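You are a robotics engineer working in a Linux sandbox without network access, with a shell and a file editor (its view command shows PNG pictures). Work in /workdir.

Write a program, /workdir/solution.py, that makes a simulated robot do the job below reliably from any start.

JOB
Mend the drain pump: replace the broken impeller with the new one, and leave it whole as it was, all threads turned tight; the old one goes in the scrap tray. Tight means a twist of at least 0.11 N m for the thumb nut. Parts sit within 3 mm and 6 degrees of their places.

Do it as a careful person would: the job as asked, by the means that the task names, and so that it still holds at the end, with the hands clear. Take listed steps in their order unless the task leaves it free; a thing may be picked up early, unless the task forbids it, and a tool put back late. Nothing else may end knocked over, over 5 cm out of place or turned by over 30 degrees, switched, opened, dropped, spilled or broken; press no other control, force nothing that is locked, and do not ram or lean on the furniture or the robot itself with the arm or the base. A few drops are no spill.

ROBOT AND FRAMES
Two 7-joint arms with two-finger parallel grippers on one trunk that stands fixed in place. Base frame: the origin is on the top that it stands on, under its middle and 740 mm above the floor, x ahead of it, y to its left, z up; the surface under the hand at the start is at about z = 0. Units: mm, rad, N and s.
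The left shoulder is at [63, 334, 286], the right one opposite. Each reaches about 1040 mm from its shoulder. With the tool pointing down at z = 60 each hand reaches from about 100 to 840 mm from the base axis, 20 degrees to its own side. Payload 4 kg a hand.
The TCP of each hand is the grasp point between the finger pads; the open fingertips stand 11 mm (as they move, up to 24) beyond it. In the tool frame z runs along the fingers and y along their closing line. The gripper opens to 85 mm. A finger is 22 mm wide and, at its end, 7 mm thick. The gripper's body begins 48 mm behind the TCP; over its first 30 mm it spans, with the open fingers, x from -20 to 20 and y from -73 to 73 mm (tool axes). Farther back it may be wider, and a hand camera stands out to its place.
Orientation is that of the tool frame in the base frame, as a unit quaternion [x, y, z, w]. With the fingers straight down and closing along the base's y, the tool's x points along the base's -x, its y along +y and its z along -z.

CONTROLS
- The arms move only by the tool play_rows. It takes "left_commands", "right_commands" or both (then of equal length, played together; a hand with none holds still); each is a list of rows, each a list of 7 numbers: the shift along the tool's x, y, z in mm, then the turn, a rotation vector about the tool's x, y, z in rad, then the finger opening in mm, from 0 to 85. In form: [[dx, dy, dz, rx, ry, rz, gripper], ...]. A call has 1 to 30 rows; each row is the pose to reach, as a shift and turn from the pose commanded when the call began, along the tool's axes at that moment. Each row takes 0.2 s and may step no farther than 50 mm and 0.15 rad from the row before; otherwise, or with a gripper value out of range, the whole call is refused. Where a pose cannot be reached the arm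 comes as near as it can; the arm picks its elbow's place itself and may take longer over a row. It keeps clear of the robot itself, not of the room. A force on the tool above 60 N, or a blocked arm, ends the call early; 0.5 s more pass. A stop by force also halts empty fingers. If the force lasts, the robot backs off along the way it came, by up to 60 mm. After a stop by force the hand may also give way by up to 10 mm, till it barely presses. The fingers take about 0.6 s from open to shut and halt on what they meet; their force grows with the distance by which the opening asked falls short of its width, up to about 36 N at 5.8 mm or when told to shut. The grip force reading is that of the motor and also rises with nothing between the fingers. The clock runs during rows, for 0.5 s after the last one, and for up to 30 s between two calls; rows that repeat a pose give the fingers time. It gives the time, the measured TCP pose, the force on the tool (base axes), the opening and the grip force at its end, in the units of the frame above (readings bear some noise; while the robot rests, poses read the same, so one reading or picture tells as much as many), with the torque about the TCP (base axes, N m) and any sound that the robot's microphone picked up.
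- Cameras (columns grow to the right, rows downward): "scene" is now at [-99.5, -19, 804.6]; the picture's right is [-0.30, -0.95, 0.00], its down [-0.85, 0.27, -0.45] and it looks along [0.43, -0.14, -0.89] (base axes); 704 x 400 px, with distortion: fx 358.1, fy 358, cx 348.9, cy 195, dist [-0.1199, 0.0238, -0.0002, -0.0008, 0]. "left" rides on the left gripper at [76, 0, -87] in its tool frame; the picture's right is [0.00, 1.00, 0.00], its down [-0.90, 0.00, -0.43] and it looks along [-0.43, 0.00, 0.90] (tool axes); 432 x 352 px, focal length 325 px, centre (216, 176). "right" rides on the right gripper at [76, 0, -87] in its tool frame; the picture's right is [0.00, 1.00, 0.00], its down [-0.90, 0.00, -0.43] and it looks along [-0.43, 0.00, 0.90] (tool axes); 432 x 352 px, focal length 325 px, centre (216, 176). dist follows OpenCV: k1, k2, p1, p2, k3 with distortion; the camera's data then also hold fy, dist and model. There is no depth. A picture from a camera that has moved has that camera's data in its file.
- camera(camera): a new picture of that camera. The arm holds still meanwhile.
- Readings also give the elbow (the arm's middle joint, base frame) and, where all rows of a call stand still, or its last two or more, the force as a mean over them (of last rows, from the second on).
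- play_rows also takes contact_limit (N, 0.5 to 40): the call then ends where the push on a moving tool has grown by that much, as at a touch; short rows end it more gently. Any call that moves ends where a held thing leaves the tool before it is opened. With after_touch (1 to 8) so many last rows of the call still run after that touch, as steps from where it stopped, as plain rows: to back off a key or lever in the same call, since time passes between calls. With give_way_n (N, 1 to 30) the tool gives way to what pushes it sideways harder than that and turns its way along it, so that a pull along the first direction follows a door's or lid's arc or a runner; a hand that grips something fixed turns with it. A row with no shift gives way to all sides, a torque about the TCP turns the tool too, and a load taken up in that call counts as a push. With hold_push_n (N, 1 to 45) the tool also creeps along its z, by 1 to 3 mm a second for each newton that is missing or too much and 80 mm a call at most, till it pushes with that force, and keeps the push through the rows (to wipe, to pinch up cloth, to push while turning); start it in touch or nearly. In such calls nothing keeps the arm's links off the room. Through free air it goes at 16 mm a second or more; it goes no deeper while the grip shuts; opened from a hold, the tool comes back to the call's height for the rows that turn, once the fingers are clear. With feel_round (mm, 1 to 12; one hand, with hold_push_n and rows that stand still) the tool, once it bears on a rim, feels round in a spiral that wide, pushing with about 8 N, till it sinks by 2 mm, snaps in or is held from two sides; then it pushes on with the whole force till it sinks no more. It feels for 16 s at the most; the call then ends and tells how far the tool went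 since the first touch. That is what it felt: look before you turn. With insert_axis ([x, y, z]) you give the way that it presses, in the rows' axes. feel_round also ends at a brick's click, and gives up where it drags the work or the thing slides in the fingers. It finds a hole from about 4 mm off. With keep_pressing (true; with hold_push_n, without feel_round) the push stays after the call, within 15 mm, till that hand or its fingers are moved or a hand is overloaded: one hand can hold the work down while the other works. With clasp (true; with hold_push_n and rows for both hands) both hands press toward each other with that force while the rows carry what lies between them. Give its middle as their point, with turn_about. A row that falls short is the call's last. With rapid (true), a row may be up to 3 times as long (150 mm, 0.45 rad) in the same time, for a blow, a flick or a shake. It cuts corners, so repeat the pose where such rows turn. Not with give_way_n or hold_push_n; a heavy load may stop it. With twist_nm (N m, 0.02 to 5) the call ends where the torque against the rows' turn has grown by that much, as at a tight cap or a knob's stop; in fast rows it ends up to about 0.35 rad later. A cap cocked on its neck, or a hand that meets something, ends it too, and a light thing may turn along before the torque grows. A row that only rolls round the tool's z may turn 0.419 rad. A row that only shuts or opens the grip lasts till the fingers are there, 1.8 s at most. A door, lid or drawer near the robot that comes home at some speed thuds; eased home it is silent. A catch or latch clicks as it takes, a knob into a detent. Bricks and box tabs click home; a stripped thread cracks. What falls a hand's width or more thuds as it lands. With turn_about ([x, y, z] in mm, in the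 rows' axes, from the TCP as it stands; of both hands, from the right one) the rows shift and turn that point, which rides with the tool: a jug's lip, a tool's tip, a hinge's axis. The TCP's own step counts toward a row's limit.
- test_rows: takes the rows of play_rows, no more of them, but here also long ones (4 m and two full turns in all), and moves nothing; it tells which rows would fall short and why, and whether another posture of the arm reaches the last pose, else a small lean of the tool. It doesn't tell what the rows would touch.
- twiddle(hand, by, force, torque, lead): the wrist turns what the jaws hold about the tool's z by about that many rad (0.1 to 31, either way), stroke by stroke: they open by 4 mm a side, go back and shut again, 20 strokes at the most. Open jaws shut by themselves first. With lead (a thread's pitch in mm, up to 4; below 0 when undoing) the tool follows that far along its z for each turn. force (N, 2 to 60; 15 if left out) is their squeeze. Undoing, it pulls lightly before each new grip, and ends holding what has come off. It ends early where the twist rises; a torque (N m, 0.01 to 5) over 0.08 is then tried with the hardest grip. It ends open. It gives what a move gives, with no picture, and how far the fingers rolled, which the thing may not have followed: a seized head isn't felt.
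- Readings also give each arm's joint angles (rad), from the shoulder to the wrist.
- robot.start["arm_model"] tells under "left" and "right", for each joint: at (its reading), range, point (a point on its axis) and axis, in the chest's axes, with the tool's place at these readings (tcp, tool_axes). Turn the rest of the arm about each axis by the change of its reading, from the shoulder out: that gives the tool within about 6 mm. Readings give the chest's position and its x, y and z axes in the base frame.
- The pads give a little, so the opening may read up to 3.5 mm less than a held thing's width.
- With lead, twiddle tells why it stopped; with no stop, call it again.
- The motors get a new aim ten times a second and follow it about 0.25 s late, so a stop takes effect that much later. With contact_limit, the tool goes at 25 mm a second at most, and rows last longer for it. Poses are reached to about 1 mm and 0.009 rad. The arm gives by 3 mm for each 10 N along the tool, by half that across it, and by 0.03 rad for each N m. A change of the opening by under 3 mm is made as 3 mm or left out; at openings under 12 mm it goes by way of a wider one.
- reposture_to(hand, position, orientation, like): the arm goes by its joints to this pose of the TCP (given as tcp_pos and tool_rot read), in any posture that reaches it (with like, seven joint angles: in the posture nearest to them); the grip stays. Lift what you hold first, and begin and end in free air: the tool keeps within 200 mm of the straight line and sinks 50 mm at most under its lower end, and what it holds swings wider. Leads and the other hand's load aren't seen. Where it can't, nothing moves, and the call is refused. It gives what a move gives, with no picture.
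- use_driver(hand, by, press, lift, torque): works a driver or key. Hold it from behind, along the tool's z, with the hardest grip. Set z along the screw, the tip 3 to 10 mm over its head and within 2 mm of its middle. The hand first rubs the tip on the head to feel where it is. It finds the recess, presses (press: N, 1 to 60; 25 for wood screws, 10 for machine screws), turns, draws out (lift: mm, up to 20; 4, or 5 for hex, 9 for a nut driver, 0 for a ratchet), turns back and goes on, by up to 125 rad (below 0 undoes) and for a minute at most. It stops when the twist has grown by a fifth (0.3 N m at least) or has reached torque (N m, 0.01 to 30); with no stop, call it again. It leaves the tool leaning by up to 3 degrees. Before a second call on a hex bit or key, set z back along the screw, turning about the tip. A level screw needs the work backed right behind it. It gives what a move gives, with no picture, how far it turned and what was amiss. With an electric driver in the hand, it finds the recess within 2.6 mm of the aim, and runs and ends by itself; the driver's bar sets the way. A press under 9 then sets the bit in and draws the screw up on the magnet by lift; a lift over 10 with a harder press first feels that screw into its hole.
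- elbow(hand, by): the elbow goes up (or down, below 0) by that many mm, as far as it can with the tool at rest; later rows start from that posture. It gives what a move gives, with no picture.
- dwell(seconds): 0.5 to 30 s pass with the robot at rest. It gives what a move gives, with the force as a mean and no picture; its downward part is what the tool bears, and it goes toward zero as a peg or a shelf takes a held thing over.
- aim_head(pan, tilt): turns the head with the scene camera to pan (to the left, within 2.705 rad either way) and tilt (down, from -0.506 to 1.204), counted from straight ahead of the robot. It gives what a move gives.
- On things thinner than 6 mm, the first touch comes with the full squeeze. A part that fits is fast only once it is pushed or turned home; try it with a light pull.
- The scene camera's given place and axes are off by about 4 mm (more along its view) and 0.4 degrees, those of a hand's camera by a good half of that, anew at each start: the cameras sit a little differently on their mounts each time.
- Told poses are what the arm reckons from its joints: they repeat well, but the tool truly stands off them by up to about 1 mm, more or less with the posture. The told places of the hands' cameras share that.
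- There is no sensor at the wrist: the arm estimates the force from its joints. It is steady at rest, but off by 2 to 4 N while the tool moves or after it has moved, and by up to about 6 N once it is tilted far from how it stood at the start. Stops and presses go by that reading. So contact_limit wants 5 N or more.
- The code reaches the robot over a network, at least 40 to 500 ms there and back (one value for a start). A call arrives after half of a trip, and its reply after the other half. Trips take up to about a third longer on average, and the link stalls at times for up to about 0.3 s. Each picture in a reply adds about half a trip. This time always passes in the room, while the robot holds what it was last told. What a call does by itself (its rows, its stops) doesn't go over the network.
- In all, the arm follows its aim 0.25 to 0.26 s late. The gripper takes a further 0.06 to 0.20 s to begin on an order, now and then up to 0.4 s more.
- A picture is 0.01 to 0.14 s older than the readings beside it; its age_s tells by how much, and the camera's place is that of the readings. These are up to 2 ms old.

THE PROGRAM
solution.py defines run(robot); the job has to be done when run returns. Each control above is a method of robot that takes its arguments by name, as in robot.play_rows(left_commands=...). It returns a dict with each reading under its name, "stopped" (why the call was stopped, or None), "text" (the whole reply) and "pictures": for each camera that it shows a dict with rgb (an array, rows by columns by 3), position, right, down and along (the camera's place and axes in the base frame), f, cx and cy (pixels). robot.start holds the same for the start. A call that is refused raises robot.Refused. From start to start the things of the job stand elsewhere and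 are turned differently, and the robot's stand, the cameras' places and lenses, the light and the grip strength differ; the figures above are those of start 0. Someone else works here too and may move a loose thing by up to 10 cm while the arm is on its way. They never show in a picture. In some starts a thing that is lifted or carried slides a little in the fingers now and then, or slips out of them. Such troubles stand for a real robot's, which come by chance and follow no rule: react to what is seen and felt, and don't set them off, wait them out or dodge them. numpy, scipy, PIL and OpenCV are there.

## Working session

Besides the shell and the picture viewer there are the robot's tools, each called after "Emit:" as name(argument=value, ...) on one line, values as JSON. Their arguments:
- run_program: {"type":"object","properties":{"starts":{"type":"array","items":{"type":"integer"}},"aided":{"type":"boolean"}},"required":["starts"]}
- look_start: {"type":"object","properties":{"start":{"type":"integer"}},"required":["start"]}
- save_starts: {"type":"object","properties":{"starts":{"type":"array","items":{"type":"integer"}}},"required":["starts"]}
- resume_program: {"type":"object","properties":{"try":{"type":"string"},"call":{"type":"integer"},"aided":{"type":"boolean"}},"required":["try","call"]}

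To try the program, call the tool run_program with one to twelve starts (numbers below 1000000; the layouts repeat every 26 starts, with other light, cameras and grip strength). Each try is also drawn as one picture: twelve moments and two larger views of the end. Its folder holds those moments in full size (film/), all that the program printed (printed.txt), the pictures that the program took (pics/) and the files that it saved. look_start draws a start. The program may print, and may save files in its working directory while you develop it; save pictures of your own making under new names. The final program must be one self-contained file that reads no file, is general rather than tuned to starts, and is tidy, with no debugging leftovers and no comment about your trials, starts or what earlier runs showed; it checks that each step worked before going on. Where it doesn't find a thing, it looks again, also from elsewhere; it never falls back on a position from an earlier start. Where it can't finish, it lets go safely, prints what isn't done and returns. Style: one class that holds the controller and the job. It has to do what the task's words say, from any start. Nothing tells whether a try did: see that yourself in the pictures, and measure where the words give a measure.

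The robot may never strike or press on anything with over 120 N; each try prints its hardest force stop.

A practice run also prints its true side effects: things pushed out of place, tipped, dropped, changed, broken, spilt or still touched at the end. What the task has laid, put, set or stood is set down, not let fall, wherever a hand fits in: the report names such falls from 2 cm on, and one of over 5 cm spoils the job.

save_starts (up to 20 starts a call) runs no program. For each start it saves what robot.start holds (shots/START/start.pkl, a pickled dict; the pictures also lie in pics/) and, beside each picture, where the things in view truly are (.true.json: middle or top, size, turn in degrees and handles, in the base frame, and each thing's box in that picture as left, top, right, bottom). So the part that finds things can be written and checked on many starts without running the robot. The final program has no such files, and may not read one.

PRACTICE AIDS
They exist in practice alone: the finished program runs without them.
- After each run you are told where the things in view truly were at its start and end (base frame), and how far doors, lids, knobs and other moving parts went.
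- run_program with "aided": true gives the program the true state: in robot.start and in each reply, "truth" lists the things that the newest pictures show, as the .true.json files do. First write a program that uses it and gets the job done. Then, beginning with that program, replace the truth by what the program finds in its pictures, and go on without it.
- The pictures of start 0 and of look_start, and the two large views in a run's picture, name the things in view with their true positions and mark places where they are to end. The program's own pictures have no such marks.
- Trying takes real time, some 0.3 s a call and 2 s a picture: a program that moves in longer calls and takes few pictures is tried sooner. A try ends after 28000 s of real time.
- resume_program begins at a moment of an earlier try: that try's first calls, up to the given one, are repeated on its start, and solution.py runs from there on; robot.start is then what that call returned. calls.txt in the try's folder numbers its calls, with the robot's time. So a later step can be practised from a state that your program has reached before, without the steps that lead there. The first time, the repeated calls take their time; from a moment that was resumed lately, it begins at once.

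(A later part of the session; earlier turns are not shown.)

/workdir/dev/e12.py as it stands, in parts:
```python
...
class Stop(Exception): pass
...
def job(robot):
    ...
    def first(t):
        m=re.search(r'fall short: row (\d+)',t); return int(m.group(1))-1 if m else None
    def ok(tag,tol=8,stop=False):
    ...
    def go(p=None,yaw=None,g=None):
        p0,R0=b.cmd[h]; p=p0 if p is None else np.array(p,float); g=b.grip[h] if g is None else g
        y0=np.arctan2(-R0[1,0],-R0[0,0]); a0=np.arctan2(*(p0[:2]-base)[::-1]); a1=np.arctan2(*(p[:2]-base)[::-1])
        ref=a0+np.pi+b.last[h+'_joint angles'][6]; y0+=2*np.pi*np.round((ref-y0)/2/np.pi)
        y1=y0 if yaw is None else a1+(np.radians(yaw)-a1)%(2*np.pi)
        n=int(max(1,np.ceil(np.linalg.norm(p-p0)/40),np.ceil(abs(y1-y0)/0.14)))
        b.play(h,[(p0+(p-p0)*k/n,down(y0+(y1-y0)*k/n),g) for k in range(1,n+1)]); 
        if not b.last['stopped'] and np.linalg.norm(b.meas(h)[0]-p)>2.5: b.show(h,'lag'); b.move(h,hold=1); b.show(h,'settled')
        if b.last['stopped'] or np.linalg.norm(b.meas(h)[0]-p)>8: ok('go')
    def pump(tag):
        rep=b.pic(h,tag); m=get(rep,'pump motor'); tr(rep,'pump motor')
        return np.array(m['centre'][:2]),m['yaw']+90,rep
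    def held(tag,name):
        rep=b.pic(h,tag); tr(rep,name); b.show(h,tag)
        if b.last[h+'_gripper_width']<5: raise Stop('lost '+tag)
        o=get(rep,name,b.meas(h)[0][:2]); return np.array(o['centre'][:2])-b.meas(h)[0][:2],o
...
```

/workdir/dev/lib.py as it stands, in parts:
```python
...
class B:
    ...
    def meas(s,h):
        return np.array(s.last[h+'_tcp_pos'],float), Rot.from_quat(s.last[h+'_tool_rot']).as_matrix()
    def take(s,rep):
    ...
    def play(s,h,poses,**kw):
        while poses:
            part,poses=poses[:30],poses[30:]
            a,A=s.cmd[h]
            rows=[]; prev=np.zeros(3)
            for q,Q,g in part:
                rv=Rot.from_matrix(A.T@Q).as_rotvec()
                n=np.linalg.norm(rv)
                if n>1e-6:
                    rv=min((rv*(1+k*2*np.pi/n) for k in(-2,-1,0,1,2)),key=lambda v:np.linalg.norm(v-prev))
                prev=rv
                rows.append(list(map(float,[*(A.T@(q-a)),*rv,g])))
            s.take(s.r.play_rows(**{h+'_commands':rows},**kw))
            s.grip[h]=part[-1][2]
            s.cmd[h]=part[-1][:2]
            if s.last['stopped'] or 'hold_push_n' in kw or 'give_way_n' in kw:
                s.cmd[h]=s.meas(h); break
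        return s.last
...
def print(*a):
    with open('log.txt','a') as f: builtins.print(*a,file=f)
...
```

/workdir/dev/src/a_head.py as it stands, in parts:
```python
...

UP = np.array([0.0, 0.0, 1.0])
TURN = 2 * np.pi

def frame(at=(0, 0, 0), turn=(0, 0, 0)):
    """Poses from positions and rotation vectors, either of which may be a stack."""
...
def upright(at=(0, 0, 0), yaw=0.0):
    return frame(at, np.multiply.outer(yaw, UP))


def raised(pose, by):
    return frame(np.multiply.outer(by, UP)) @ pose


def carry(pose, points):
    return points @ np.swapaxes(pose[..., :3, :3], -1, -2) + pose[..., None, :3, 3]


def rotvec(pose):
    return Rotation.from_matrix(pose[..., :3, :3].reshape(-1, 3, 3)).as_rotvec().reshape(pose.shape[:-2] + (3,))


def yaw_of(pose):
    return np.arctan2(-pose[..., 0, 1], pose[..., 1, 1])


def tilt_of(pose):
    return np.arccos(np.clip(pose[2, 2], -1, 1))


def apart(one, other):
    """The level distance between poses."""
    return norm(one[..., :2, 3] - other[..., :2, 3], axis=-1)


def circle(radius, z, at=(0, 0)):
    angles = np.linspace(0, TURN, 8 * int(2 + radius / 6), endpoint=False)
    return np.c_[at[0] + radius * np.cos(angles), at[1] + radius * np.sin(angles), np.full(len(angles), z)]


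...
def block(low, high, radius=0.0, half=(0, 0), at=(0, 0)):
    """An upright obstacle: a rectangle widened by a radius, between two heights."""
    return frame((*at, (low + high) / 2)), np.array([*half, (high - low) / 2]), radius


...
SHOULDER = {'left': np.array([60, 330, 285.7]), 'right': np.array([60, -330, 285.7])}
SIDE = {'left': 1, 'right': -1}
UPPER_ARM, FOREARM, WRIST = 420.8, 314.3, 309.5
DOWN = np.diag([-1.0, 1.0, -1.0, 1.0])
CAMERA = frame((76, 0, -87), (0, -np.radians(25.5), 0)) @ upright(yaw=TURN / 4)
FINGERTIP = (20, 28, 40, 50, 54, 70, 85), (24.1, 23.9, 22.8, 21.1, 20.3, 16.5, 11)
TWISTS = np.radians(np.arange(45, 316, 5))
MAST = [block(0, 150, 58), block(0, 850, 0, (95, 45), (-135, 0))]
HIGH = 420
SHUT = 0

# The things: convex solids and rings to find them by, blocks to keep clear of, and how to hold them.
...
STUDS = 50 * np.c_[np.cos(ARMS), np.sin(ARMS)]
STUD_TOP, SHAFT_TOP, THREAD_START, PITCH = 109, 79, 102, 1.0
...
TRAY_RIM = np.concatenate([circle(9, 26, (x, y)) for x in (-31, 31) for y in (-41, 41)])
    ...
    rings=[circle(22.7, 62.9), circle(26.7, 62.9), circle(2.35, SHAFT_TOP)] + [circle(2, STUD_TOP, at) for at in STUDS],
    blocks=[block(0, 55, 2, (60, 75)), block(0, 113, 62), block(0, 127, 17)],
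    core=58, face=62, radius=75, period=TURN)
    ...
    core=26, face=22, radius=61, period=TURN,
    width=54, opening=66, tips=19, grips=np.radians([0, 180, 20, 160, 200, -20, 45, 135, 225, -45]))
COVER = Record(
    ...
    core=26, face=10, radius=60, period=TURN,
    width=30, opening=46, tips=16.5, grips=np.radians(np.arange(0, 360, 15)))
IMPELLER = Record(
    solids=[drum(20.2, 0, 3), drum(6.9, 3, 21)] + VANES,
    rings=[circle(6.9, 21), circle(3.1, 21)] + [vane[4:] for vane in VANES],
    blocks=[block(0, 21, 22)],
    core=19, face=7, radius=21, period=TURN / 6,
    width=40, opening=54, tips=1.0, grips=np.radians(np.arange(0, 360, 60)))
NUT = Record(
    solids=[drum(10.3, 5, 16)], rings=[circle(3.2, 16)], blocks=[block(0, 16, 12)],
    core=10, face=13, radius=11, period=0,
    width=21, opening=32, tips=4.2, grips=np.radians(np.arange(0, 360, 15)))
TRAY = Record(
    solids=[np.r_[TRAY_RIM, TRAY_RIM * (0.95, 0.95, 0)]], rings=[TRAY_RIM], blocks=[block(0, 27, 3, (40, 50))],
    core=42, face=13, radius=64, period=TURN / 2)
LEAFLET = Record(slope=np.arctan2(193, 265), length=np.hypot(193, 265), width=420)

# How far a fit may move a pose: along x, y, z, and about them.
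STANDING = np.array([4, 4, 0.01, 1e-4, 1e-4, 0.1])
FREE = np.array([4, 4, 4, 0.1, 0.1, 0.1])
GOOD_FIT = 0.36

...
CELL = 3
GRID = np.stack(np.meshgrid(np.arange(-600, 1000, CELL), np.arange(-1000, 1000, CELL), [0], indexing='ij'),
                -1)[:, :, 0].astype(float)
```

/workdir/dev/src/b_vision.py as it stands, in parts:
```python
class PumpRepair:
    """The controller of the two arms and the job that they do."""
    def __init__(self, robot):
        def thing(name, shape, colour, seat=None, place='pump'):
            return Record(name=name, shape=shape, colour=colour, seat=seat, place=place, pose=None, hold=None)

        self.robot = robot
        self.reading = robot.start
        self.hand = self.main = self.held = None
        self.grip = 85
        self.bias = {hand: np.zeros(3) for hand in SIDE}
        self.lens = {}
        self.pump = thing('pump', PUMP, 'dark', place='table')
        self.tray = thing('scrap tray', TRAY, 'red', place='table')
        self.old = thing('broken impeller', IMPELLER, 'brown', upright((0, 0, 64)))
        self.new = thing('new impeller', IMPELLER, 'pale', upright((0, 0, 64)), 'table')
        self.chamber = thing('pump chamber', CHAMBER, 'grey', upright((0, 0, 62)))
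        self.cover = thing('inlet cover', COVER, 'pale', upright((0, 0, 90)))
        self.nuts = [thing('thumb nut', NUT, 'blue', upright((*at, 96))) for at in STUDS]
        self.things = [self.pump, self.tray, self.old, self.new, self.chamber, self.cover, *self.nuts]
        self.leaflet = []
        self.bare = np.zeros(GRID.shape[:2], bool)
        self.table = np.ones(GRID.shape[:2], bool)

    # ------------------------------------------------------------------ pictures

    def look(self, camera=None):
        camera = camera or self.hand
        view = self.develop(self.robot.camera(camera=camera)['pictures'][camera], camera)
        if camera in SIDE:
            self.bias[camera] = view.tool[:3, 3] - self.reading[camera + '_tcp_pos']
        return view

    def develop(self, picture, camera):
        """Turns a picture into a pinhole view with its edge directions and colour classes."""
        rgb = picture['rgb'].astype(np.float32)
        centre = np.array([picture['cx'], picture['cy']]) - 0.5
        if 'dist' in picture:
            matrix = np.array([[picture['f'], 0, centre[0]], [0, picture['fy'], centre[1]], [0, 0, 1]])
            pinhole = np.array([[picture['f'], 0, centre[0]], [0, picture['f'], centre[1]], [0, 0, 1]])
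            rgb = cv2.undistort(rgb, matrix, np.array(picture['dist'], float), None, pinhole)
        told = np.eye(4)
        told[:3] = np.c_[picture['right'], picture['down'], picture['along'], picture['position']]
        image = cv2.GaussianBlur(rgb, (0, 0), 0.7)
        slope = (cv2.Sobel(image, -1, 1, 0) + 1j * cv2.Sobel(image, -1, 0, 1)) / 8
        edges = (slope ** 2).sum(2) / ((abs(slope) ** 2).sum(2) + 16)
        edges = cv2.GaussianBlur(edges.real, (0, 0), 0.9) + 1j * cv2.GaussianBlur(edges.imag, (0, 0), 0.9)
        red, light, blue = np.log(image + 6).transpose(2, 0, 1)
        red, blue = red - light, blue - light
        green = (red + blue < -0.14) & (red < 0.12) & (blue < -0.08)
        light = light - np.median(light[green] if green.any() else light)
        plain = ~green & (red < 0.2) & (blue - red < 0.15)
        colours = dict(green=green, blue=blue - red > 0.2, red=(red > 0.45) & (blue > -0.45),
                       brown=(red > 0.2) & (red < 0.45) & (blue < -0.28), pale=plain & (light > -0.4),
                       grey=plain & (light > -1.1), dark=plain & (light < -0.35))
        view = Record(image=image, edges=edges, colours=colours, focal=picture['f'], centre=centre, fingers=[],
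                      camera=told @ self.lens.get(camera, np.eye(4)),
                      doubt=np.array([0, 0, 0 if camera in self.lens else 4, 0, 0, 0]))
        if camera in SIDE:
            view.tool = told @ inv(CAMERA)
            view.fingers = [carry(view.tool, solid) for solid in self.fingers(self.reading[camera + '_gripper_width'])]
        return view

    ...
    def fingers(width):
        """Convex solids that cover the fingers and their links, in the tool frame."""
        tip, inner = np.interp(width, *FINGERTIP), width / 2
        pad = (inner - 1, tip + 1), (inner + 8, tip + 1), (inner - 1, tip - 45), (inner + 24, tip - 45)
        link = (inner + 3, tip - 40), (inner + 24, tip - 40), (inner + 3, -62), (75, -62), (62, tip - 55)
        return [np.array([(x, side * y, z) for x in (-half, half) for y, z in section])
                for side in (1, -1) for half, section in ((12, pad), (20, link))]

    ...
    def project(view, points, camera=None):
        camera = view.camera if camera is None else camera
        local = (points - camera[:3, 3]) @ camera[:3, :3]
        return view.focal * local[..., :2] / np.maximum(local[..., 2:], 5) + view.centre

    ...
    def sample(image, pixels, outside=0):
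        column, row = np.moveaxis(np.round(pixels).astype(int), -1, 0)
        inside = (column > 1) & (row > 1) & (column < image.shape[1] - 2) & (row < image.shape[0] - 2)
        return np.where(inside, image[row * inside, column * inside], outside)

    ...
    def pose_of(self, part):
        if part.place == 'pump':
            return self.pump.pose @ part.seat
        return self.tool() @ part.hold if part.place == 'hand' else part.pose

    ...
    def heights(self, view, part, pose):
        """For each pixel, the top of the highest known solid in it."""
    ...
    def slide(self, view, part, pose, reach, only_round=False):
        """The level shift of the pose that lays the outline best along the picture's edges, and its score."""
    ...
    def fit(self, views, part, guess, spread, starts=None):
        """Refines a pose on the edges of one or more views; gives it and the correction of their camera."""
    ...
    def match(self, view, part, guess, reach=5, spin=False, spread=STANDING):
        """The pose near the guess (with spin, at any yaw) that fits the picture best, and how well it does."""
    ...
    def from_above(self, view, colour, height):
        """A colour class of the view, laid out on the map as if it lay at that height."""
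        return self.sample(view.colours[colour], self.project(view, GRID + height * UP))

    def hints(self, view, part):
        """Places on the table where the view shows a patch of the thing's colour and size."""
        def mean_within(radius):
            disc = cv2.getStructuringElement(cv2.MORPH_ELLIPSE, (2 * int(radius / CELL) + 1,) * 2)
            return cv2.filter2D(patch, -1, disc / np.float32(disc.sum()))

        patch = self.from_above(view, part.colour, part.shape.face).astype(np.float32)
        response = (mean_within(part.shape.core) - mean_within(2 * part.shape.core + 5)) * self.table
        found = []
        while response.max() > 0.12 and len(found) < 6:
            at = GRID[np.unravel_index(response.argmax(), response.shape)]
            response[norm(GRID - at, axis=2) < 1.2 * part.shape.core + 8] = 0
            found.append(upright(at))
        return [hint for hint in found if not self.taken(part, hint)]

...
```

View /workdir/dev/m0.png

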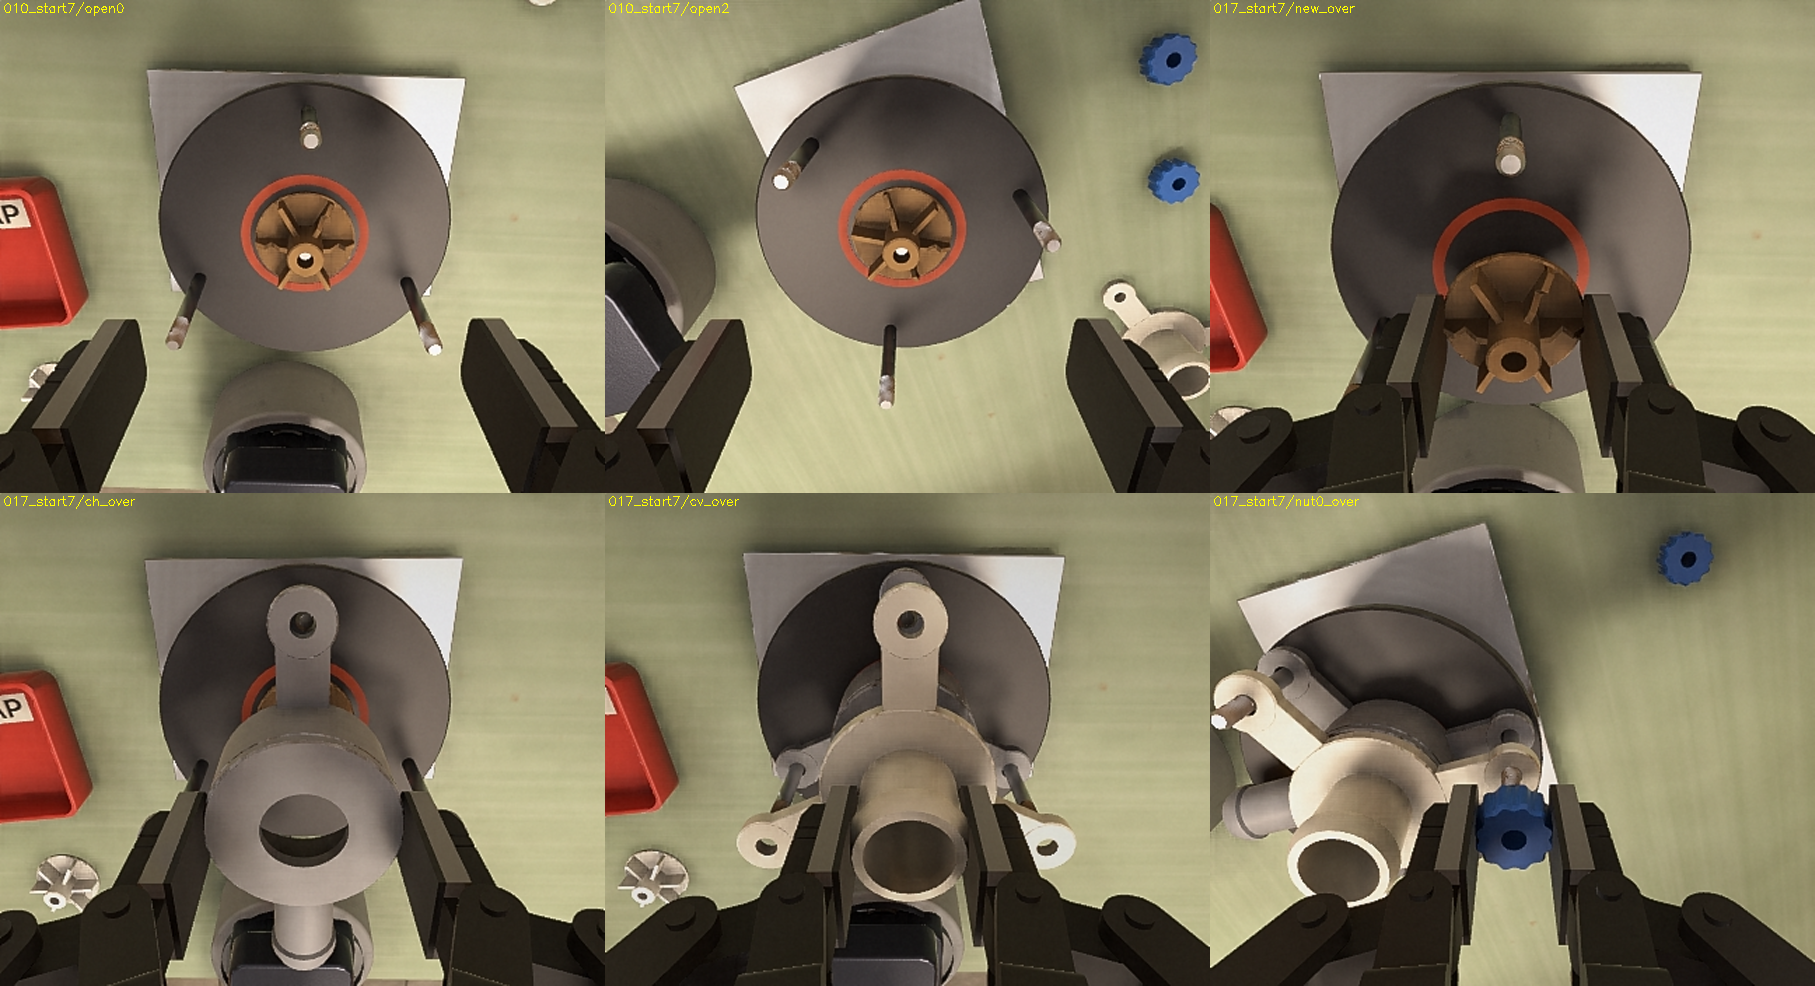

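```bash
cd /workdir/dev/src; python - <<'E'
s=open('a_head.py').read()
s=s.replace('''CAMERA = frame(''','''FORWARD = np.array([0.0, 1.0, 0.0])
CAMERA = frame(''')
s=s.replace('''TWISTS = np.radians(np.arange(45, 316, 5))
MAST = [block(0, 150, 58), block(0, 850, 0, (95, 45), (-135, 0))]
HIGH = 420
SHUT = 0
''','''TRUNK = [block(0, 150, 58), block(0, 850, 0, (95, 45), (-135, 0))]
TRUNK += [block(0, 350, 60, at=shoulder[:2]) for shoulder in SHOULDER.values()]
REACH = 246, 728
TWIST = np.radians([45, 315])
READY, RAISED = (0.04, 0, 1.46, 0, 1.64, 0), (-0.2, 0, 1.0, 0, 1.2, 0)
YAWS = np.radians(np.arange(0, 360, 15))
LEANS = np.radians([0, 8, -8, 15, -15, 22, -22, 29, -29])
OPEN, SHUT = 85, 0
''')
s=s.replace("blocks=[block(0, 55, 2, (60, 75)), block(0, 113, 62), block(0, 127, 17)],","blocks=[block(0, 12, 2, (60, 75)), block(0, 110, 62)],")
s=s.replace("width=54, opening=66, tips=19,","entry=STUD_TOP, width=54, opening=68, tips=19,")
s=s.replace("width=30, opening=46, tips=16.5, grips=np.radians(np.arange(0, 360, 15)))","entry=STUD_TOP, width=30, opening=46, tips=16.5, grips=YAWS)")
s=s.replace("width=40, opening=54, tips=1.0,","entry=SHAFT_TOP, width=40, opening=54, tips=0.7,")
s=s.replace("width=21, opening=32, tips=4.2, grips=np.radians(np.arange(0, 360, 15)))","entry=STUD_TOP, width=21, opening=31, tips=4.2, grips=YAWS)")
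s=s.replace('''rings=[TRAY_RIM], blocks=[block(0, 27, 3, (40, 50))],
    core=42, face=13, radius=64, period=TURN / 2)
LEAFLET = Record(slope=np.arctan2(193, 265), length=np.hypot(193, 265), width=420)
''','''rings=[TRAY_RIM],
    blocks=[block(0, 27, 2, *wall) for side in (1, -1) for wall in (((0, 48), (38 * side, 0)), ((38, 0), (0, 48 * side)))],
    core=42, face=13, radius=64, period=TURN / 2, floor=4)
LEAFLET = Record(slope=np.radians(30), length=305, width=420, foot=193)
''')
s=s.replace('''FREE = np.array([4, 4, 4, 0.1, 0.1, 0.1])
''','''HELD = np.array([4, 4, 0.05, 1e-3, 1e-3, 0.1])
FREE = np.array([4, 4, 4, 0.1, 0.1, 0.1])
''')
s=s.replace("FORWARD = np.array([0.0, 1.0, 0.0])\n","")
s=s.replace("UP = np.array([0.0, 0.0, 1.0])\n","_, ACROSS, UP = np.eye(3)\n")
s=s.replace('''def carry(pose, points):''','''def pitched(angle):
    return frame(turn=np.multiply.outer(angle, ACROSS))


def drawn_back(tool, by):
    return tool @ frame(-by * UP)


def carry(pose, points):''')
s=s.replace("np.clip(pose[2, 2], -1, 1))","np.clip(abs(pose[..., 2, 2]), 0, 1))")
open('a_head.py','w').write(s)

s=open('b_vision.py').read()
s=s.replace("self.grip = 85\n","self.grip = OPEN\n")
s=s.replace('''            return Record(name=name, shape=shape, colour=colour, seat=seat, place=place, pose=None, hold=None)''',
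'''            return Record(name=name, shape=shape, colour=colour, seat=seat, place=place, pose=None, hold=None,
                          taker=None)''')
s=s.replace('''self.nuts = [thing('thumb nut', NUT, 'blue', upright((*at, 96))) for at in STUDS]''','''self.nuts = [thing(f'thumb nut {k + 1}', NUT, 'blue', upright((*at, 96))) for k, at in enumerate(STUDS)]''')
s=s.replace("        self.leaflet = []\n","        self.fixtures = list(TRUNK)\n")
s=s.replace("            return self.pump.pose @ part.seat\n","            return None if self.pump.pose is None else self.pump.pose @ part.seat\n")
a=s.index("    def hints(self"); 
s=s[:a]+'''    def hints(self, views, part):
        """Places with a patch of the thing's colour and size, those amid bare table first."""
        def mean(mask, inner, outer):
            steps = CELL * np.arange(-(outer // CELL), outer // CELL + 1)
            radii = np.hypot(steps, steps[:, None])
            ring = np.float32((radii >= inner) & (radii <= outer))
            return cv2.filter2D(np.float32(mask), -1, ring / ring.sum())

        shape, response = part.shape, 0
        for view in views:
            inside = mean(self.from_above(view, part.colour, shape.face), 0, shape.core)
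            around = mean(self.from_above(view, 'green', shape.face), shape.radius + 6, shape.radius + 21)
            response = np.maximum(response, inside * (around + 0.5 * (part.colour in ('red', 'blue'))) * self.table)
        found = []
        while response.max() > 0.2 and len(found) < 6:
            at = GRID[np.unravel_index(response.argmax(), response.shape)]
            response[norm(GRID - at, axis=2) < shape.radius + 15] = 0
            found.append(upright(at))
        return [hint for hint in found if not self.taken(part, hint)]

    def taken(self, part, pose):
        """Whether a place is that of the pump or of another thing that looks the same."""
        return any(other is not part and other.place == 'table' and other.pose is not None
                   and apart(pose, other.pose) < other.shape.core + 5
                   for other in self.things if other is self.pump or other.colour == part.colour)

    def recognise(self, view, part):
        """Finds a thing that stands on the table, where it was last seen or else anywhere in the view."""
        found = [] if part.pose is None else [self.match(view, part, part.pose, 8)]
        if not found or found[0][1] < GOOD_FIT + 0.12 or not self.coloured(view, part, found[0][0]):
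            found += [self.match(view, part, hint, 6 + part.shape.core / 2, spin=True)
                      for hint in self.hints([view], part)]
        found = [(pose, score) for pose, score in found if score > GOOD_FIT and self.coloured(view, part, pose)]
        if found:
            part.pose = max(found, key=lambda candidate: candidate[1])[0]
        return bool(found)

    def coloured(self, view, part, pose):
        face = carry(pose, circle(0.7 * part.shape.core, part.shape.face))
        return self.sample(view.colours[part.colour], self.project(view, face)).mean() > 0.2

    def check_hold(self, view):
        """Measures how the held part lies in the fingers; it may have slid since it was taken."""
        part = self.held
        pose, score = self.match(view, part, self.pose_of(part), 2, spread=HELD)
        guesses = [raised(pose, -drop) for drop in (0, 3, 6)]
        slid, better = max((self.match(view, part, guess, 6, spread=FREE) for guess in guesses),
                           key=lambda found: found[1])
        if better > score + 0.08:
            pose, score = slid, better
        if score > GOOD_FIT - 0.1:
            part.hold = inv(view.tool) @ pose

    def rise_of(self, view, part):
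        """How far a part stands above its seat in the pump, or None if it is not there."""
        seat = self.pump.pose @ part.seat
        pose = max((raised(seat, rise) for rise in range(-2, 50)), key=lambda pose: self.slide(view, part, pose, 0)[1])
        pose, score = self.match(view, part, pose, 0, spread=FREE * (0.01, 0.01, 1, 1, 1, 1))
        if score > GOOD_FIT - 0.1 and self.coloured(view, part, pose):
            return pose[2, 3] - seat[2, 3] + 10 * tilt_of(pose)
        return None

    def looks_bare(self, view, pose, radius):
        """Whether the table is bare round a place, as far as the hand and its load let it be seen."""
        pixels = self.project(view, GRID[norm(GRID - pose[:3, 3] * (1, 1, 0), axis=2) < radius])
        hidden = cv2.dilate(self.heights(view, self.held, self.pose_of(self.held)), np.ones((13, 13))) > 0
        return self.sample(~view.colours['green'] & ~hidden, pixels).sum() * CELL ** 2 < 120

    def map_table(self, views):
        """Marks where the table lies, and where it was seen to be bare."""
        for view in views:
            self.bare |= self.from_above(view, 'green', 0).astype(bool)
        bare = cv2.morphologyEx(self.bare.astype(np.uint8), cv2.MORPH_CLOSE, np.ones((3, 3)))
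        wide = cv2.morphologyEx(bare, cv2.MORPH_OPEN, np.ones((17, 17)))
        if not wide.any():
            raise RuntimeError('the table is not to be seen')
        self.table = cv2.fillConvexPoly(np.zeros_like(wide), cv2.convexHull(cv2.findNonZero(wide)), 1) > 0
        self.bare = (bare > 0) & self.table

    def map_walls(self):
        """Walls may stand along the back and the ends of the table."""
        top = carry(inv(self.pump.pose), GRID[self.table])
        (_, right, _), (back, left, _) = top.min(0), top.max(0)
        for at in (back + 1000, 0), (0, left + 1000), (0, right - 1000):
            centre, half, radius = block(0, 1500, 0, (1000, 1000), at)
            self.fixtures.append((self.pump.pose @ centre, half, radius))

    def map_leaflet(self, views):
        """Fits the leaning board: pale just inside its border and not just outside."""
        def border(margin):
            across, upward = LEAFLET.width / 2 + margin, np.linspace(0, LEAFLET.length, 12)
            flat = [(0, side * across, up) for side in (-1, 1) for up in upward[1:-1]]
            flat += [(0, y, up) for y in np.linspace(-190, 190, 14) for up in (-margin, LEAFLET.length + margin)]
            return carry(pitched(LEAFLET.slope), np.array(flat))

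        def best(around, reach, step, yaws, margin):
            steps = np.arange(-reach, reach + 1, step)
            shifts = np.stack(np.meshgrid(steps, steps, [0]), -1).reshape(-1, 3)
            poses = np.concatenate([around @ upright(shifts, yaw) for yaw in yaws])
            fits = 0
            for view in views:
                inner, outer = (self.sample(view.colours['pale'], self.project(view, carry(poses, border(side))), edge)
                                for side, edge in ((-margin, False), (margin, True)))
                fits = fits | inner & ~outer
            return poses[fits.sum(1).argmax()], fits.mean(1).max()

        pose, _ = best(self.pump.pose @ frame((240, 0, 0)), 240, 12, np.radians(np.arange(-40, 41, 4)), 10)
        pose, score = best(pose, 15, 3, np.radians(np.arange(-4, 5)), 5)
        if score > 0.3:
            for lean, (centre, half, radius) in (
                    (LEAFLET.slope, block(0, LEAFLET.length + 12, 12, (0, LEAFLET.width / 2))),
                    (0, block(0, 10, 5, (LEAFLET.foot / 2, LEAFLET.width / 2), (LEAFLET.foot / 2, 0)))):
                self.fixtures.append((pose @ pitched(lean) @ centre, half, radius))

'''
open('b_vision.py','w').write(s)
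E
cat > c_arm.py <<'E'
    # ------------------------------------------------------------------ moving an arm

    def tool(self):
        return frame(np.add(self.reading[self.hand + '_tcp_pos'], self.bias[self.hand]),
                     Rotation.from_quat(self.reading[self.hand + '_tool_rot']).as_rotvec())

    def width(self):
        return self.reading[self.hand + '_gripper_width']

    def send(self, rows, **options):
        """Plays rows; tells whether they were stopped. A part that leaves the fingers raises InterruptedError."""
        self.reading = self.robot.play_rows(**{self.hand + '_commands': np.array(rows, float).tolist()}, **options)
        self.grip = rows[-1][6]
        if self.held and self.width() < self.held.shape.width / 2:
            raise InterruptedError
        return bool(self.reading['stopped'])

    def rows_to(self, poses):
        """Rows that lead from where the tool stands through the poses."""
        steps, rows, last = inv(self.tool()) @ poses, [], np.zeros(3)
        for step, turn in zip(steps, rotvec(steps)):
            windings = np.outer(1 + TURN * np.arange(-1, 2) / max(norm(turn), 1e-9), turn)
            last = windings[norm(windings - last, axis=1).argmin()]
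            rows.append([*step[:3, 3], *last, self.grip])
        return rows

    def rows_in_reach(self, rows):
        text = self.robot.test_rows(**{self.hand + '_commands': np.array(rows, float).tolist()})['text']
        short = re.search(r'fall short: row (\d+)', text)
        return int(short.group(1)) - 1 if short else len(rows)

    def move(self, *waypoints, step=35, **options):
        """Goes straight from pose to pose; tells whether it was stopped."""
        poses = [self.tool()]
        for waypoint in waypoints:
            change = inv(poses[-1]) @ waypoint
            shift, turn = change[:3, 3], rotvec(change)
            shares = np.linspace(0, 1, int(max(norm(shift) / step, norm(turn) / 0.12)) + 2)[1:, None]
            poses += list(poses[-1] @ frame(shares * shift, shares * turn))
        return self.follow(np.array(poses[1:]), **options)

    def follow(self, poses, **options):
        for chunk in np.array_split(poses, (len(poses) + 19) // 20):
            if norm((inv(self.tool()) @ chunk[0])[:3, 3]) > 49 or norm(rotvec(inv(self.tool()) @ chunk[0])) > 0.149:
                return True
            if self.send(self.rows_to(chunk), **options):
                return True
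        return False

    def lower(self, goal, pushes):
        """Sinks onto a pose with growing pushes; gives the height that is left."""
        for push in pushes:
            self.move(raised(goal, -1.5 - 0.3 * push), step=4, contact_limit=push)
            gap = self.tool()[2, 3] - goal[2, 3]
            if gap < 1.5:
                break
        return gap

    def squeeze(self, part):
        """Shuts the fingers; tells whether they hold something as wide as the part."""
        self.send([[0, 0, 0, 0, 0, 0, SHUT]])
        return abs(self.width() - part.shape.width) < 4

    def release(self, opening, back):
        """Opens the fingers and draws them straight back."""
        self.held = None
        self.send([[0, 0, -share * back, 0, 0, 0, opening] for share in (0, 0, 0.1, 0.3, 0.6, 1)])

    def swing(self, hand, *postures):
        """Takes an arm by its joints through postures, each a bearing and the six further angles."""
        side = SIDE[hand]
        joints = np.array(self.reading[hand + '_joint angles'])
        for bearing, angles in postures:
            start, end = joints, np.array([-side * bearing, *angles])
            count = int((abs(end - start) * (1, 1, 1, 1, 1, 1, 0.4)).max() / 0.5) + 1
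            for joints in np.linspace(start, end, count + 1)[1:]:
                roll, pitch = side * joints[::2] * (-1, 1, 1, 1), joints[1::2]
                pose = frame(SHOULDER[hand])
                for link, length in enumerate((UPPER_ARM, FOREARM, WRIST)):
                    pose = pose @ upright(yaw=roll[link]) @ pitched(pitch[link]) @ frame(length * UP)
                pose = pose @ upright(yaw=roll[3] + np.pi)
                self.reading = self.robot.reposture_to(
                    hand=hand, position=pose[:3, 3].tolist(), like=joints.tolist(),
                    orientation=Rotation.from_matrix(pose[:3, :3]).as_quat().tolist())
                if self.reading['stopped']:
                    raise RuntimeError(f'the {hand} arm met something on its way')

    def stowage(self, hand):
        """The bearing of the pump from an arm, and how far the arm leans away from it while it waits."""
        x, y, _ = self.pump.pose[:3, 3] - SHOULDER[hand]
        return np.arctan2(y, x), 0.55 if np.hypot(x, y) < 400 else 0.2

    def stow(self, hand):
        bearing, lean = self.stowage(hand)
        x, y, _ = self.reading[hand + '_tcp_pos'] - SHOULDER[hand]
        self.swing(hand, (np.arctan2(y, x), RAISED), (bearing, (-lean, 0, lean + 0.2, 0, 1.0, 0)))

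    def use(self, hand):
        """Brings an arm out; the other one waits upright."""
        if hand != self.hand:
            if self.hand:
                if not self.travel(self.polar_pose(self.hand, np.array([self.stowage(self.hand)[0], 330, 420, np.pi, 0, 0]))):
                    raise RuntimeError(f'the {self.hand} arm cannot make way')
                self.stow(self.hand)
            bearing = self.stowage(hand)[0]
            self.swing(hand, (bearing, RAISED), (bearing, READY))
            self.hand, self.grip = hand, OPEN

E
cat > d_plan.py <<'E'
    # ------------------------------------------------------------------ keeping clear

    @staticmethod
    def polar(hand, poses):
        """Tool poses as the wrist's bearing and radius, the tool's height, its twist and its lean."""
        wrist = drawn_back(poses, WRIST)[..., :3, 3] - SHOULDER[hand]
        bearing = np.arctan2(wrist[..., 1], wrist[..., 0])
        turn = upright(yaw=-bearing) @ poses @ DOWN
        lean = np.cross(UP, turn[..., :3, 2]) / np.sinc(tilt_of(turn) / np.pi)[..., None]
        twist = yaw_of(frame(turn=-lean) @ turn) % TURN
        return np.stack([bearing, norm(wrist[..., :2], axis=-1), poses[..., 2, 3], twist, lean[..., 0], lean[..., 1]], -1)

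    @staticmethod
    def polar_pose(hand, states):
        """The tool poses of polar states, with the wrist drawn into its reach."""
        bearing, radius, height, twist, *lean = np.moveaxis(states, -1, 0)
        turn = frame(turn=np.stack([*lean, 0 * twist], -1)) @ upright(yaw=twist) @ DOWN
        rise = height - WRIST * turn[..., 2, 2] - SHOULDER[hand][2]
        radius = np.clip(radius, *(np.sqrt(np.maximum(reach ** 2 - rise ** 2, 0)) for reach in REACH))
        wrist = frame(np.stack([radius, 0 * radius, rise], -1))
        return upright(SHOULDER[hand], bearing) @ wrist @ drawn_back(turn, -WRIST)

    def obstacles(self, hand, ignore):
        other = OTHER[hand]
        bearing, lean = self.stowage(other)
        centre, half, radius = block(0, UPPER_ARM + 50, 55)
        blocks = self.fixtures + [(upright(SHOULDER[other], bearing) @ pitched(-lean) @ centre, half, radius)]
        for thing in self.things:
            pose = self.pose_of(thing)
            skipped = thing is self.held or thing is ignore or (thing.place == 'pump' and ignore is self.pump)
            if pose is not None and not skipped:
                blocks += [(pose @ centre, half, radius) for centre, half, radius in thing.shape.blocks]
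        return blocks

    def balls(self, opening):
        """Spheres (x, y, z, radius) that stand for the hand and its load, in the tool frame."""
        tip, inner, link = np.interp(opening, *FINGERTIP), opening / 2, 39 + 16 * opening / OPEN
        half = [(x, inner + 3.5, tip - 4, 4) for x in (-7, 7)] + [(x, inner + 5, tip - 17, 6) for x in (-6, 6)]
        half += [(0, inner + 9, tip - 34, 13), (0, link, -52, 18), (0, link, -80, 18), (74, 10, -90, 14)]
        balls = [(x, side * y, z, radius) for side in (1, -1) for x, y, z, radius in half] + [(50, 0, -100, 22)]
        balls += [(0, 0, z, 45) for z in np.linspace(-90, -WRIST, 6)]
        if self.held:
            balls += [(*at, 0) for at in carry(self.held.hold, circle(self.held.shape.radius, 1)[::4])]
        return np.array(balls)

    def room(self, hand, poses, opening, ignore=None):
        """For each tool pose, how far the arm and its load are from the things and from the limits of its joints."""
        bearing, radius = self.polar(hand, poses)[:, :2].T
        wrist = drawn_back(poses, WRIST)[:, :3, 3]
        rise = wrist[:, 2] - SHOULDER[hand][2]
        span = np.hypot(radius, rise)
        within = span.clip(*REACH)
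        lift = np.arctan2(radius, rise) - np.arccos((UPPER_ARM ** 2 + within ** 2 - FOREARM ** 2) / (2 * UPPER_ARM * within))
        bend = np.arccos((within ** 2 - UPPER_ARM ** 2 - FOREARM ** 2) / (2 * UPPER_ARM * FOREARM))
        elbow = upright(SHOULDER[hand], bearing) @ pitched(lift) @ frame(UPPER_ARM * UP) @ pitched(bend)
        bent = inv(elbow) @ poses
        way = np.where(bent[:, 0, 2] < 0, -1, 1)
        angles = (np.arctan2(bent[:, 1, 2], way * bent[:, 0, 2]), np.arccos(bent[:, 2, 2].clip(-1, 1)),
                  np.arctan2(bent[:, 2, 1], way * bent[:, 2, 0]))
        room = np.min([span - REACH[0], REACH[1] - span, bearing * 100 + 295, 295 - bearing * 100]
                      + [100 * (limit - abs(angle)) for limit, angle in zip((1.3, 1.95, 2.4), angles)], 0)
        balls = self.balls(opening)
        forearm = wrist[:, None] + np.linspace(0.15, 1, 6)[:, None] * (elbow[:, :3, 3] - wrist)[:, None]
        points = np.concatenate([carry(poses, balls[:, :3]), forearm], 1)
        sizes = np.r_[balls[:, 3], [45] * 6]
        for centre, half, radius in self.obstacles(hand, ignore):
            beyond = abs((points - centre[:3, 3]) @ centre[:3, :3]) - half
            level = norm(beyond[..., :2].clip(0), axis=-1) - radius
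            distance = np.hypot(level.clip(0), beyond[..., 2].clip(0)) + np.maximum(level, beyond[..., 2]).clip(None, 0)
            room = np.minimum(room, (distance - sizes).min(1))
        return room

    def travel(self, goal, beyond=None):
        """Goes up, across and down to a pose by the clearest way; beyond is a pose to be reached after it."""
        start, end = self.polar(self.hand, np.array([self.tool(), goal]))
        wound = np.pi - SIDE[self.hand] * self.reading[self.hand + '_joint angles'][6]
        start[3] += TURN * np.round((wound - start[3]) / TURN)
        shares, ways = np.linspace(0, 1, 41)[:, None], []
        for height in np.unique(np.maximum((0, 175, 260, 335, 410), max(start[2], end[2]))):
            top = [np.r_[state[:2], height, state[3:]] for state in (start, end)]
            for bulge in (0, -70, 70, -140, 140):
                across = top[0] + shares * (top[1] - top[0]) + np.sin(np.pi * shares) * (0, bulge, 0, 0, 0, 0)
                poses = self.polar_pose(self.hand, np.r_[np.linspace(start, top[0], 10), across, np.linspace(top[1], end, 10)])
                steps = inv(poses[:-1]) @ poses[1:]
                rows = np.maximum(norm(steps[:, :3, 3], axis=1) / 38, norm(rotvec(steps), axis=1) / 0.12) + 1e-6
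                room = self.room(self.hand, poses, max(self.grip, self.width()))
                if room.min() > min(0, room[0], room[-1]) - 1.5:
                    states = np.r_[np.linspace(start, top[0], 10), across, np.linspace(top[1], end, 10)]
                    ways.append((rows @ (1 + ((25 - room[1:]).clip(0) / 8) ** 2), states, np.r_[0, np.cumsum(rows)]))
        for _, states, rows in sorted(ways, key=lambda way: way[0])[:3]:
            def spaced(count):
                marks = np.linspace(0, rows[-1], count + 1)[1:]
                return self.polar_pose(self.hand, np.stack([np.interp(marks, rows, column) for column in states.T], 1))

            count = int(rows[-1]) + 1
            trial = self.rows_to(np.array([*spaced(min(count, 29)), goal if beyond is None else beyond]))
            if self.rows_in_reach(trial) == len(trial):
                stopped = self.follow(spaced(count))
                return not stopped and norm((inv(self.tool()) @ goal)[:3, 3]) < 12
        return False

    def go_over(self, goals, stand_off, opening, ignore=None, costs=0, hands=None):
        """Picks the best of many tool poses and travels to stand off from it; gives it, or None if none will do."""
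        hovers = drawn_back(goals, stand_off)
        for hand in hands or [self.hand]:
            room = np.minimum(self.room(hand, goals, opening, ignore), self.room(hand, hovers, opening, ignore))
            twist, lean = self.polar(hand, goals)[:, 3], tilt_of(goals)
            merit = room.clip(None, 20) - costs - 14 * (lean > 0.07) - 20 * lean - 2 * abs(twist - np.pi)
            if hand == self.hand:
                merit -= 2 * abs(twist - self.polar(hand, self.tool())[3])
            for choice in [choice for choice in np.argsort(-merit) if room[choice] > 0][:10]:
                self.use(hand)
                self.grip = SHUT if self.held else opening
                if self.travel(hovers[choice], goals[choice]):
                    return goals[choice]
        return None

    def free_rolls(self):
        """How far the tool can roll either way where it stands."""
        ends = []
        for limit in self.polar(self.hand, self.tool())[3] - TWIST[::-1]:
            rolls = np.linspace(0, limit, 31)
            room = self.room(self.hand, self.tool() @ upright(yaw=rolls[1:]), NUT.opening, self.pump)
            clear = min(np.cumprod(room > -3).sum(), self.rows_in_reach([[0, 0, 0, 0, 0, roll, self.grip] for roll in rolls[1:]]))
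            ends.append(rolls[clear])
        return min(ends[0] + 0.05, 0), max(ends[1] - 0.05, 0)

E
cat > e_find.py <<'E'
    # ------------------------------------------------------------------ looking for things

    def survey(self):
        views = []
        for pan in sorted((-1.6, -0.55, 0.55, 1.6), reverse=bool(self.reading['head pan, tilt'][0] > 0)):
            self.reading = self.robot.aim_head(pan=pan, tilt=1.2)
            views.append(self.look('scene'))
        return views

    def places_to_look(self, part):
        """Where a thing may be: at its last place, where the head sees its colour, or where the head sees nothing."""
        near = self.pump.pose if part.pose is None else part.pose
        if part.pose is not None:
            yield near
        views = self.survey()
        yield from self.hints(views, part)
        green = np.any([self.from_above(view, 'green', 0) for view in views], 0)
        size = 2 * (part.shape.core // CELL) - 1
        hidden = GRID[cv2.erode(np.uint8(self.table & ~green), np.ones((size, size))) > 0]
        while len(hidden):
            at = hidden[norm(hidden - near[:3, 3], axis=1).argmin()]
            hidden = hidden[norm(hidden - at, axis=1) > 100]
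            yield upright(at)

    def find(self, part):
        """Searches the table for a thing with the hands' cameras."""
        if self.held:
            self.lay(self.held)
            if self.held:
                return
        for place in self.places_to_look(part):
            aims = (upright(place[:3, 3] * (1, 1, 0), YAWS[::2, None]) @ pitched(LEANS) @ DOWN).reshape(-1, 4, 4)
            hands = [self.hand, OTHER[self.hand]]
            if self.go_over(drawn_back(aims, 200), 0, OPEN, hands=hands) is not None and self.recognise(self.look(), part):
                return
        raise RuntimeError(f'the {part.name} is not to be found')

    def observe(self, thing):
        """Looks at a thing under the hand; where it is not there, searches for it and gives None."""
        view = self.look()
        if self.held:
            self.check_hold(view)
        if self.recognise(view, thing):
            return view
        self.find(thing)
        return None

    def get_ready(self):
        """Finds the pump, raises the arms, maps the table and calibrates the working hand's camera."""
        views = [self.develop(self.robot.start['pictures']['scene'], 'scene')]
        self.map_table(views)
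        if not self.recognise(views[0], self.pump):
            views += self.survey()
            self.map_table(views)
            if not any(self.recognise(view, self.pump) for view in views[1:]):
                raise RuntimeError('the pump is not to be found')
        self.main = 'left' if self.pump.pose[1, 3] < 0 else 'right'
        for hand in OTHER[self.main], self.main:
            self.stow(hand)
        views += self.survey()
        self.map_table(views)
        self.map_walls()
        self.map_leaflet(views)
        for thing in self.tray, self.new:
            thing.pose = next(iter(self.hints(views, thing)), None)
        self.use(self.main)
        self.calibrate()

    def calibrate(self):
        """Finds how the camera really sits on the hand, from views of the pump with the wrist turned differently."""
        views, poses = [], []
        for twist, height in (180, 260), (60, 190), (300, 190), (180, 190), (120, 220), (240, 220):
            goals = upright(self.pump.pose[:3, 3] + height * UP, YAWS) @ DOWN
            costs = 30 * abs(self.polar(self.hand, goals)[:, 3] - np.radians(twist))
            view = self.go_over(goals, 0, OPEN, costs=costs) is not None and self.observe(self.pump)
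            if view and self.hand == self.main:
                views, poses = zip(*[(seen, pose) for seen, pose in zip([*views, view], [*poses, self.pump.pose])
                                     if apart(pose, self.pump.pose) < 20])
            self.use(self.main)
            if len(views) == 4:
                views[0].doubt = np.array([2, 2, 4, 0.004, 0.004, 0.004])
                self.pump.pose, self.lens[self.main] = self.fit(views, self.pump, self.pump.pose, STANDING, poses)
                return
        raise RuntimeError('the pump cannot be seen from enough sides')

E
cat > f_handle.py <<'E'
    # ------------------------------------------------------------------ taking and placing

    @staticmethod
    def grasps(shape, leans):
        """Tool poses that hold a part, in its frame. A leaning hand turns about a point just above its fingertips."""
        pivots = np.multiply.outer(np.maximum(shape.tips, 0.7 + 11 * abs(np.sin(leans))) + 6 * np.cos(leans), UP)
        tools = upright(pivots, shape.grips[:, None]) @ pitched(leans) @ DOWN
        return drawn_back(tools, np.interp(shape.width, *FINGERTIP) - 6).reshape(-1, 4, 4)

    def reach_for(self, part, hands):
        """Puts the open fingers round a part; tells whether that worked."""
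        on_pump = part.place == 'pump'
        holder = self.pump if on_pump else part
        grasps, costs = self.grasps(part.shape, LEANS[:1] if on_pump else LEANS), 0
        if not on_pump and part.shape.period == TURN:
            there = self.room(self.main, self.pump.pose @ part.seat @ grasps, part.shape.opening, self.pump)
            costs = 20 * (there < 0) - there.clip(0, 20) / 2
        before = holder.pose
        goal = self.go_over(self.pose_of(part) @ grasps, STAND_OFF, part.shape.opening, holder, costs, hands)
        if goal is None:
            self.find(holder)
            return False
        if not self.observe(holder):
            return False
        goal = holder.pose @ inv(before) @ goal
        change = inv(self.tool()) @ goal
        if norm(change[:2, 3]) > 8 or norm(rotvec(change)) > 0.25:
            return False
        self.move(drawn_back(goal, 28), goal, step=8, contact_limit=8)
        if norm((inv(self.tool()) @ goal)[:3, 3]) > 0.8:
            self.move(goal, contact_limit=8)
        if norm((inv(self.tool()) @ goal)[:3, 3]) > 2.5:
            self.release(part.shape.opening, STAND_OFF)
            return False
        return True

    def take(self, part):
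        """Grips the part between the fingers; tells whether it is held."""
        hold = inv(self.tool()) @ self.pose_of(part)
        if not self.squeeze(part):
            self.release(part.shape.opening, STAND_OFF)
            return False
        hold[1, 3] = 0
        self.held, part.place, part.hold, part.pose = part, 'hand', hold, None
        return True

    def put(self, part, place):
        part.place, part.pose = place, None if place == 'pump' else self.standing(self.pose_of(part))
        self.release(part.shape.width + 8 if place == 'tray' else part.shape.opening, STAND_OFF)

    @staticmethod
    def standing(pose):
        return upright(pose[:3, 3] * (1, 1, 0), np.arctan2(pose[1, 0], pose[0, 0]))

    def pick(self, part):
        """Lifts a part from the table, by the hand that is to use it if that can reach it."""
        taker = part.taker or self.main
        if part.pose is None:
            self.find(part)
        if self.reach_for(part, [taker, OTHER[taker]]) and self.take(part):
            self.move(drawn_back(self.tool(), STAND_OFF))

    def lay(self, part):
        """Sets the held part down on bare table, where the hand that is to use it can take it straight."""
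        taker, shape = part.taker or self.main, part.shape
        bare = self.bare.copy()
        for thing in self.things:
            if thing.place == 'table' and thing.pose is not None:
                bare &= norm(GRID - thing.pose[:3, 3], axis=2) > thing.shape.radius
        free = (CELL * cv2.distanceTransform(np.uint8(bare), cv2.DIST_L2, 5) - shape.radius)[::7, ::7]
        spots, free = GRID[::7, ::7][free > 20], free[free > 20]
        bearings = np.arctan2(*(spots - SHOULDER[taker]).T[1::-1])
        ease = np.min([self.room(taker, upright(spots + 25 * UP, bearings + twist) @ DOWN, shape.opening)
                       for twist in np.radians([135, 225])], 0)
        away = norm(spots - self.tool()[:3, 3] * (1, 1, 0), axis=1)
        costs = 0.03 * away - 0.3 * free.clip(None, 45) - 0.4 * ease.clip(None, 40) + 100 * (ease < 5)
        if taker != self.hand:
            costs += 100 * (self.room(self.hand, upright(spots + 25 * UP, np.arctan2(
                *(spots - SHOULDER[self.hand]).T[1::-1]) + np.pi) @ DOWN, shape.opening) < 0)
        best = np.argsort(costs)[:80]
        places = upright(spots[best, None], YAWS).reshape(-1, 4, 4)
        goal = self.go_over(places @ inv(part.hold), STAND_OFF, shape.opening, costs=np.repeat(costs[best], len(YAWS)))
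        if goal is None:
            raise RuntimeError(f'there is no free place for the {part.name}')
        view = self.look()
        self.check_hold(view)
        pose = goal @ part.hold
        goal = raised(goal, shape.radius * np.sin(tilt_of(pose)) - pose[2, 3])
        if self.looks_bare(view, pose, shape.radius + 10) and self.lower(goal, (5, 7)) < 5:
            self.put(part, 'table')
        else:
            self.bare &= norm(GRID - pose[:3, 3], axis=2) > shape.radius
            self.move(drawn_back(goal, STAND_OFF))

    def discard(self, part):
        """Sets the held part down in the scrap tray, or lays it out for the other hand if that is too far."""
        if self.tray.pose is None:
            self.find(self.tray)
            return
        before = self.tray.pose
        tilts = frame(np.multiply.outer(part.shape.radius * abs(np.sin(LEANS)), UP), np.outer(LEANS, part.hold[1, :3]))
        goals = (before @ upright(TRAY.floor * UP, YAWS[:, None]) @ tilts @ inv(part.hold)).reshape(-1, 4, 4)
        goal = self.go_over(goals, 2 * STAND_OFF, part.shape.width + 8)
        if goal is None:
            part.taker = OTHER[self.hand]
            self.lay(part)
        elif self.observe(self.tray) and apart(before, self.tray.pose) < 8:
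            goal = self.tray.pose @ inv(before) @ goal
            if self.room(self.hand, goal[None], part.shape.width + 8)[0] > -1 and norm(rotvec(inv(self.tool()) @ goal)) < 0.3:
                self.move(drawn_back(goal, STAND_OFF))
                if self.lower(goal, (5, 7)) < 8:
                    self.put(part, 'tray')
                else:
                    self.move(drawn_back(goal, STAND_OFF))

    def recover(self):
        """Finds out where a part that left the fingers has come to lie."""
        part, pose = self.held, self.pose_of(self.held)
        print(f'The {part.name} slipped from the fingers.')
        part.place, part.pose = 'table', self.standing(pose)
        self.release(part.shape.opening, STAND_OFF)
        if apart(pose, self.pump.pose @ part.seat) < 15:
            part.place, part.pose = 'pump', None
            if self.inspect(part) is not None:
                return
            part.place, part.pose = 'table', self.standing(pose)
        self.find(part)

E
cat > g_pump.py <<'E'
    # ------------------------------------------------------------------ work on the pump

    def inspect(self, part):
        """Looks from above at a part in the pump; gives its height over its seat, or None if it is not there."""
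        for _ in range(3):
            goals = upright((self.pump.pose @ part.seat)[:3, 3] * (1, 1, 0) + 180 * UP, YAWS) @ DOWN
            near = self.hand == self.main and norm(self.tool()[:3, 3] - goals[0, :3, 3]) < 45
            if near or self.go_over(goals, 0, part.shape.opening, hands=[self.main]) is not None:
                view = self.observe(self.pump)
                if view:
                    return self.rise_of(view, part)
        raise RuntimeError(f'the {part.name} cannot be checked')

    def roll(self, start, end, opening, sink=0.0):
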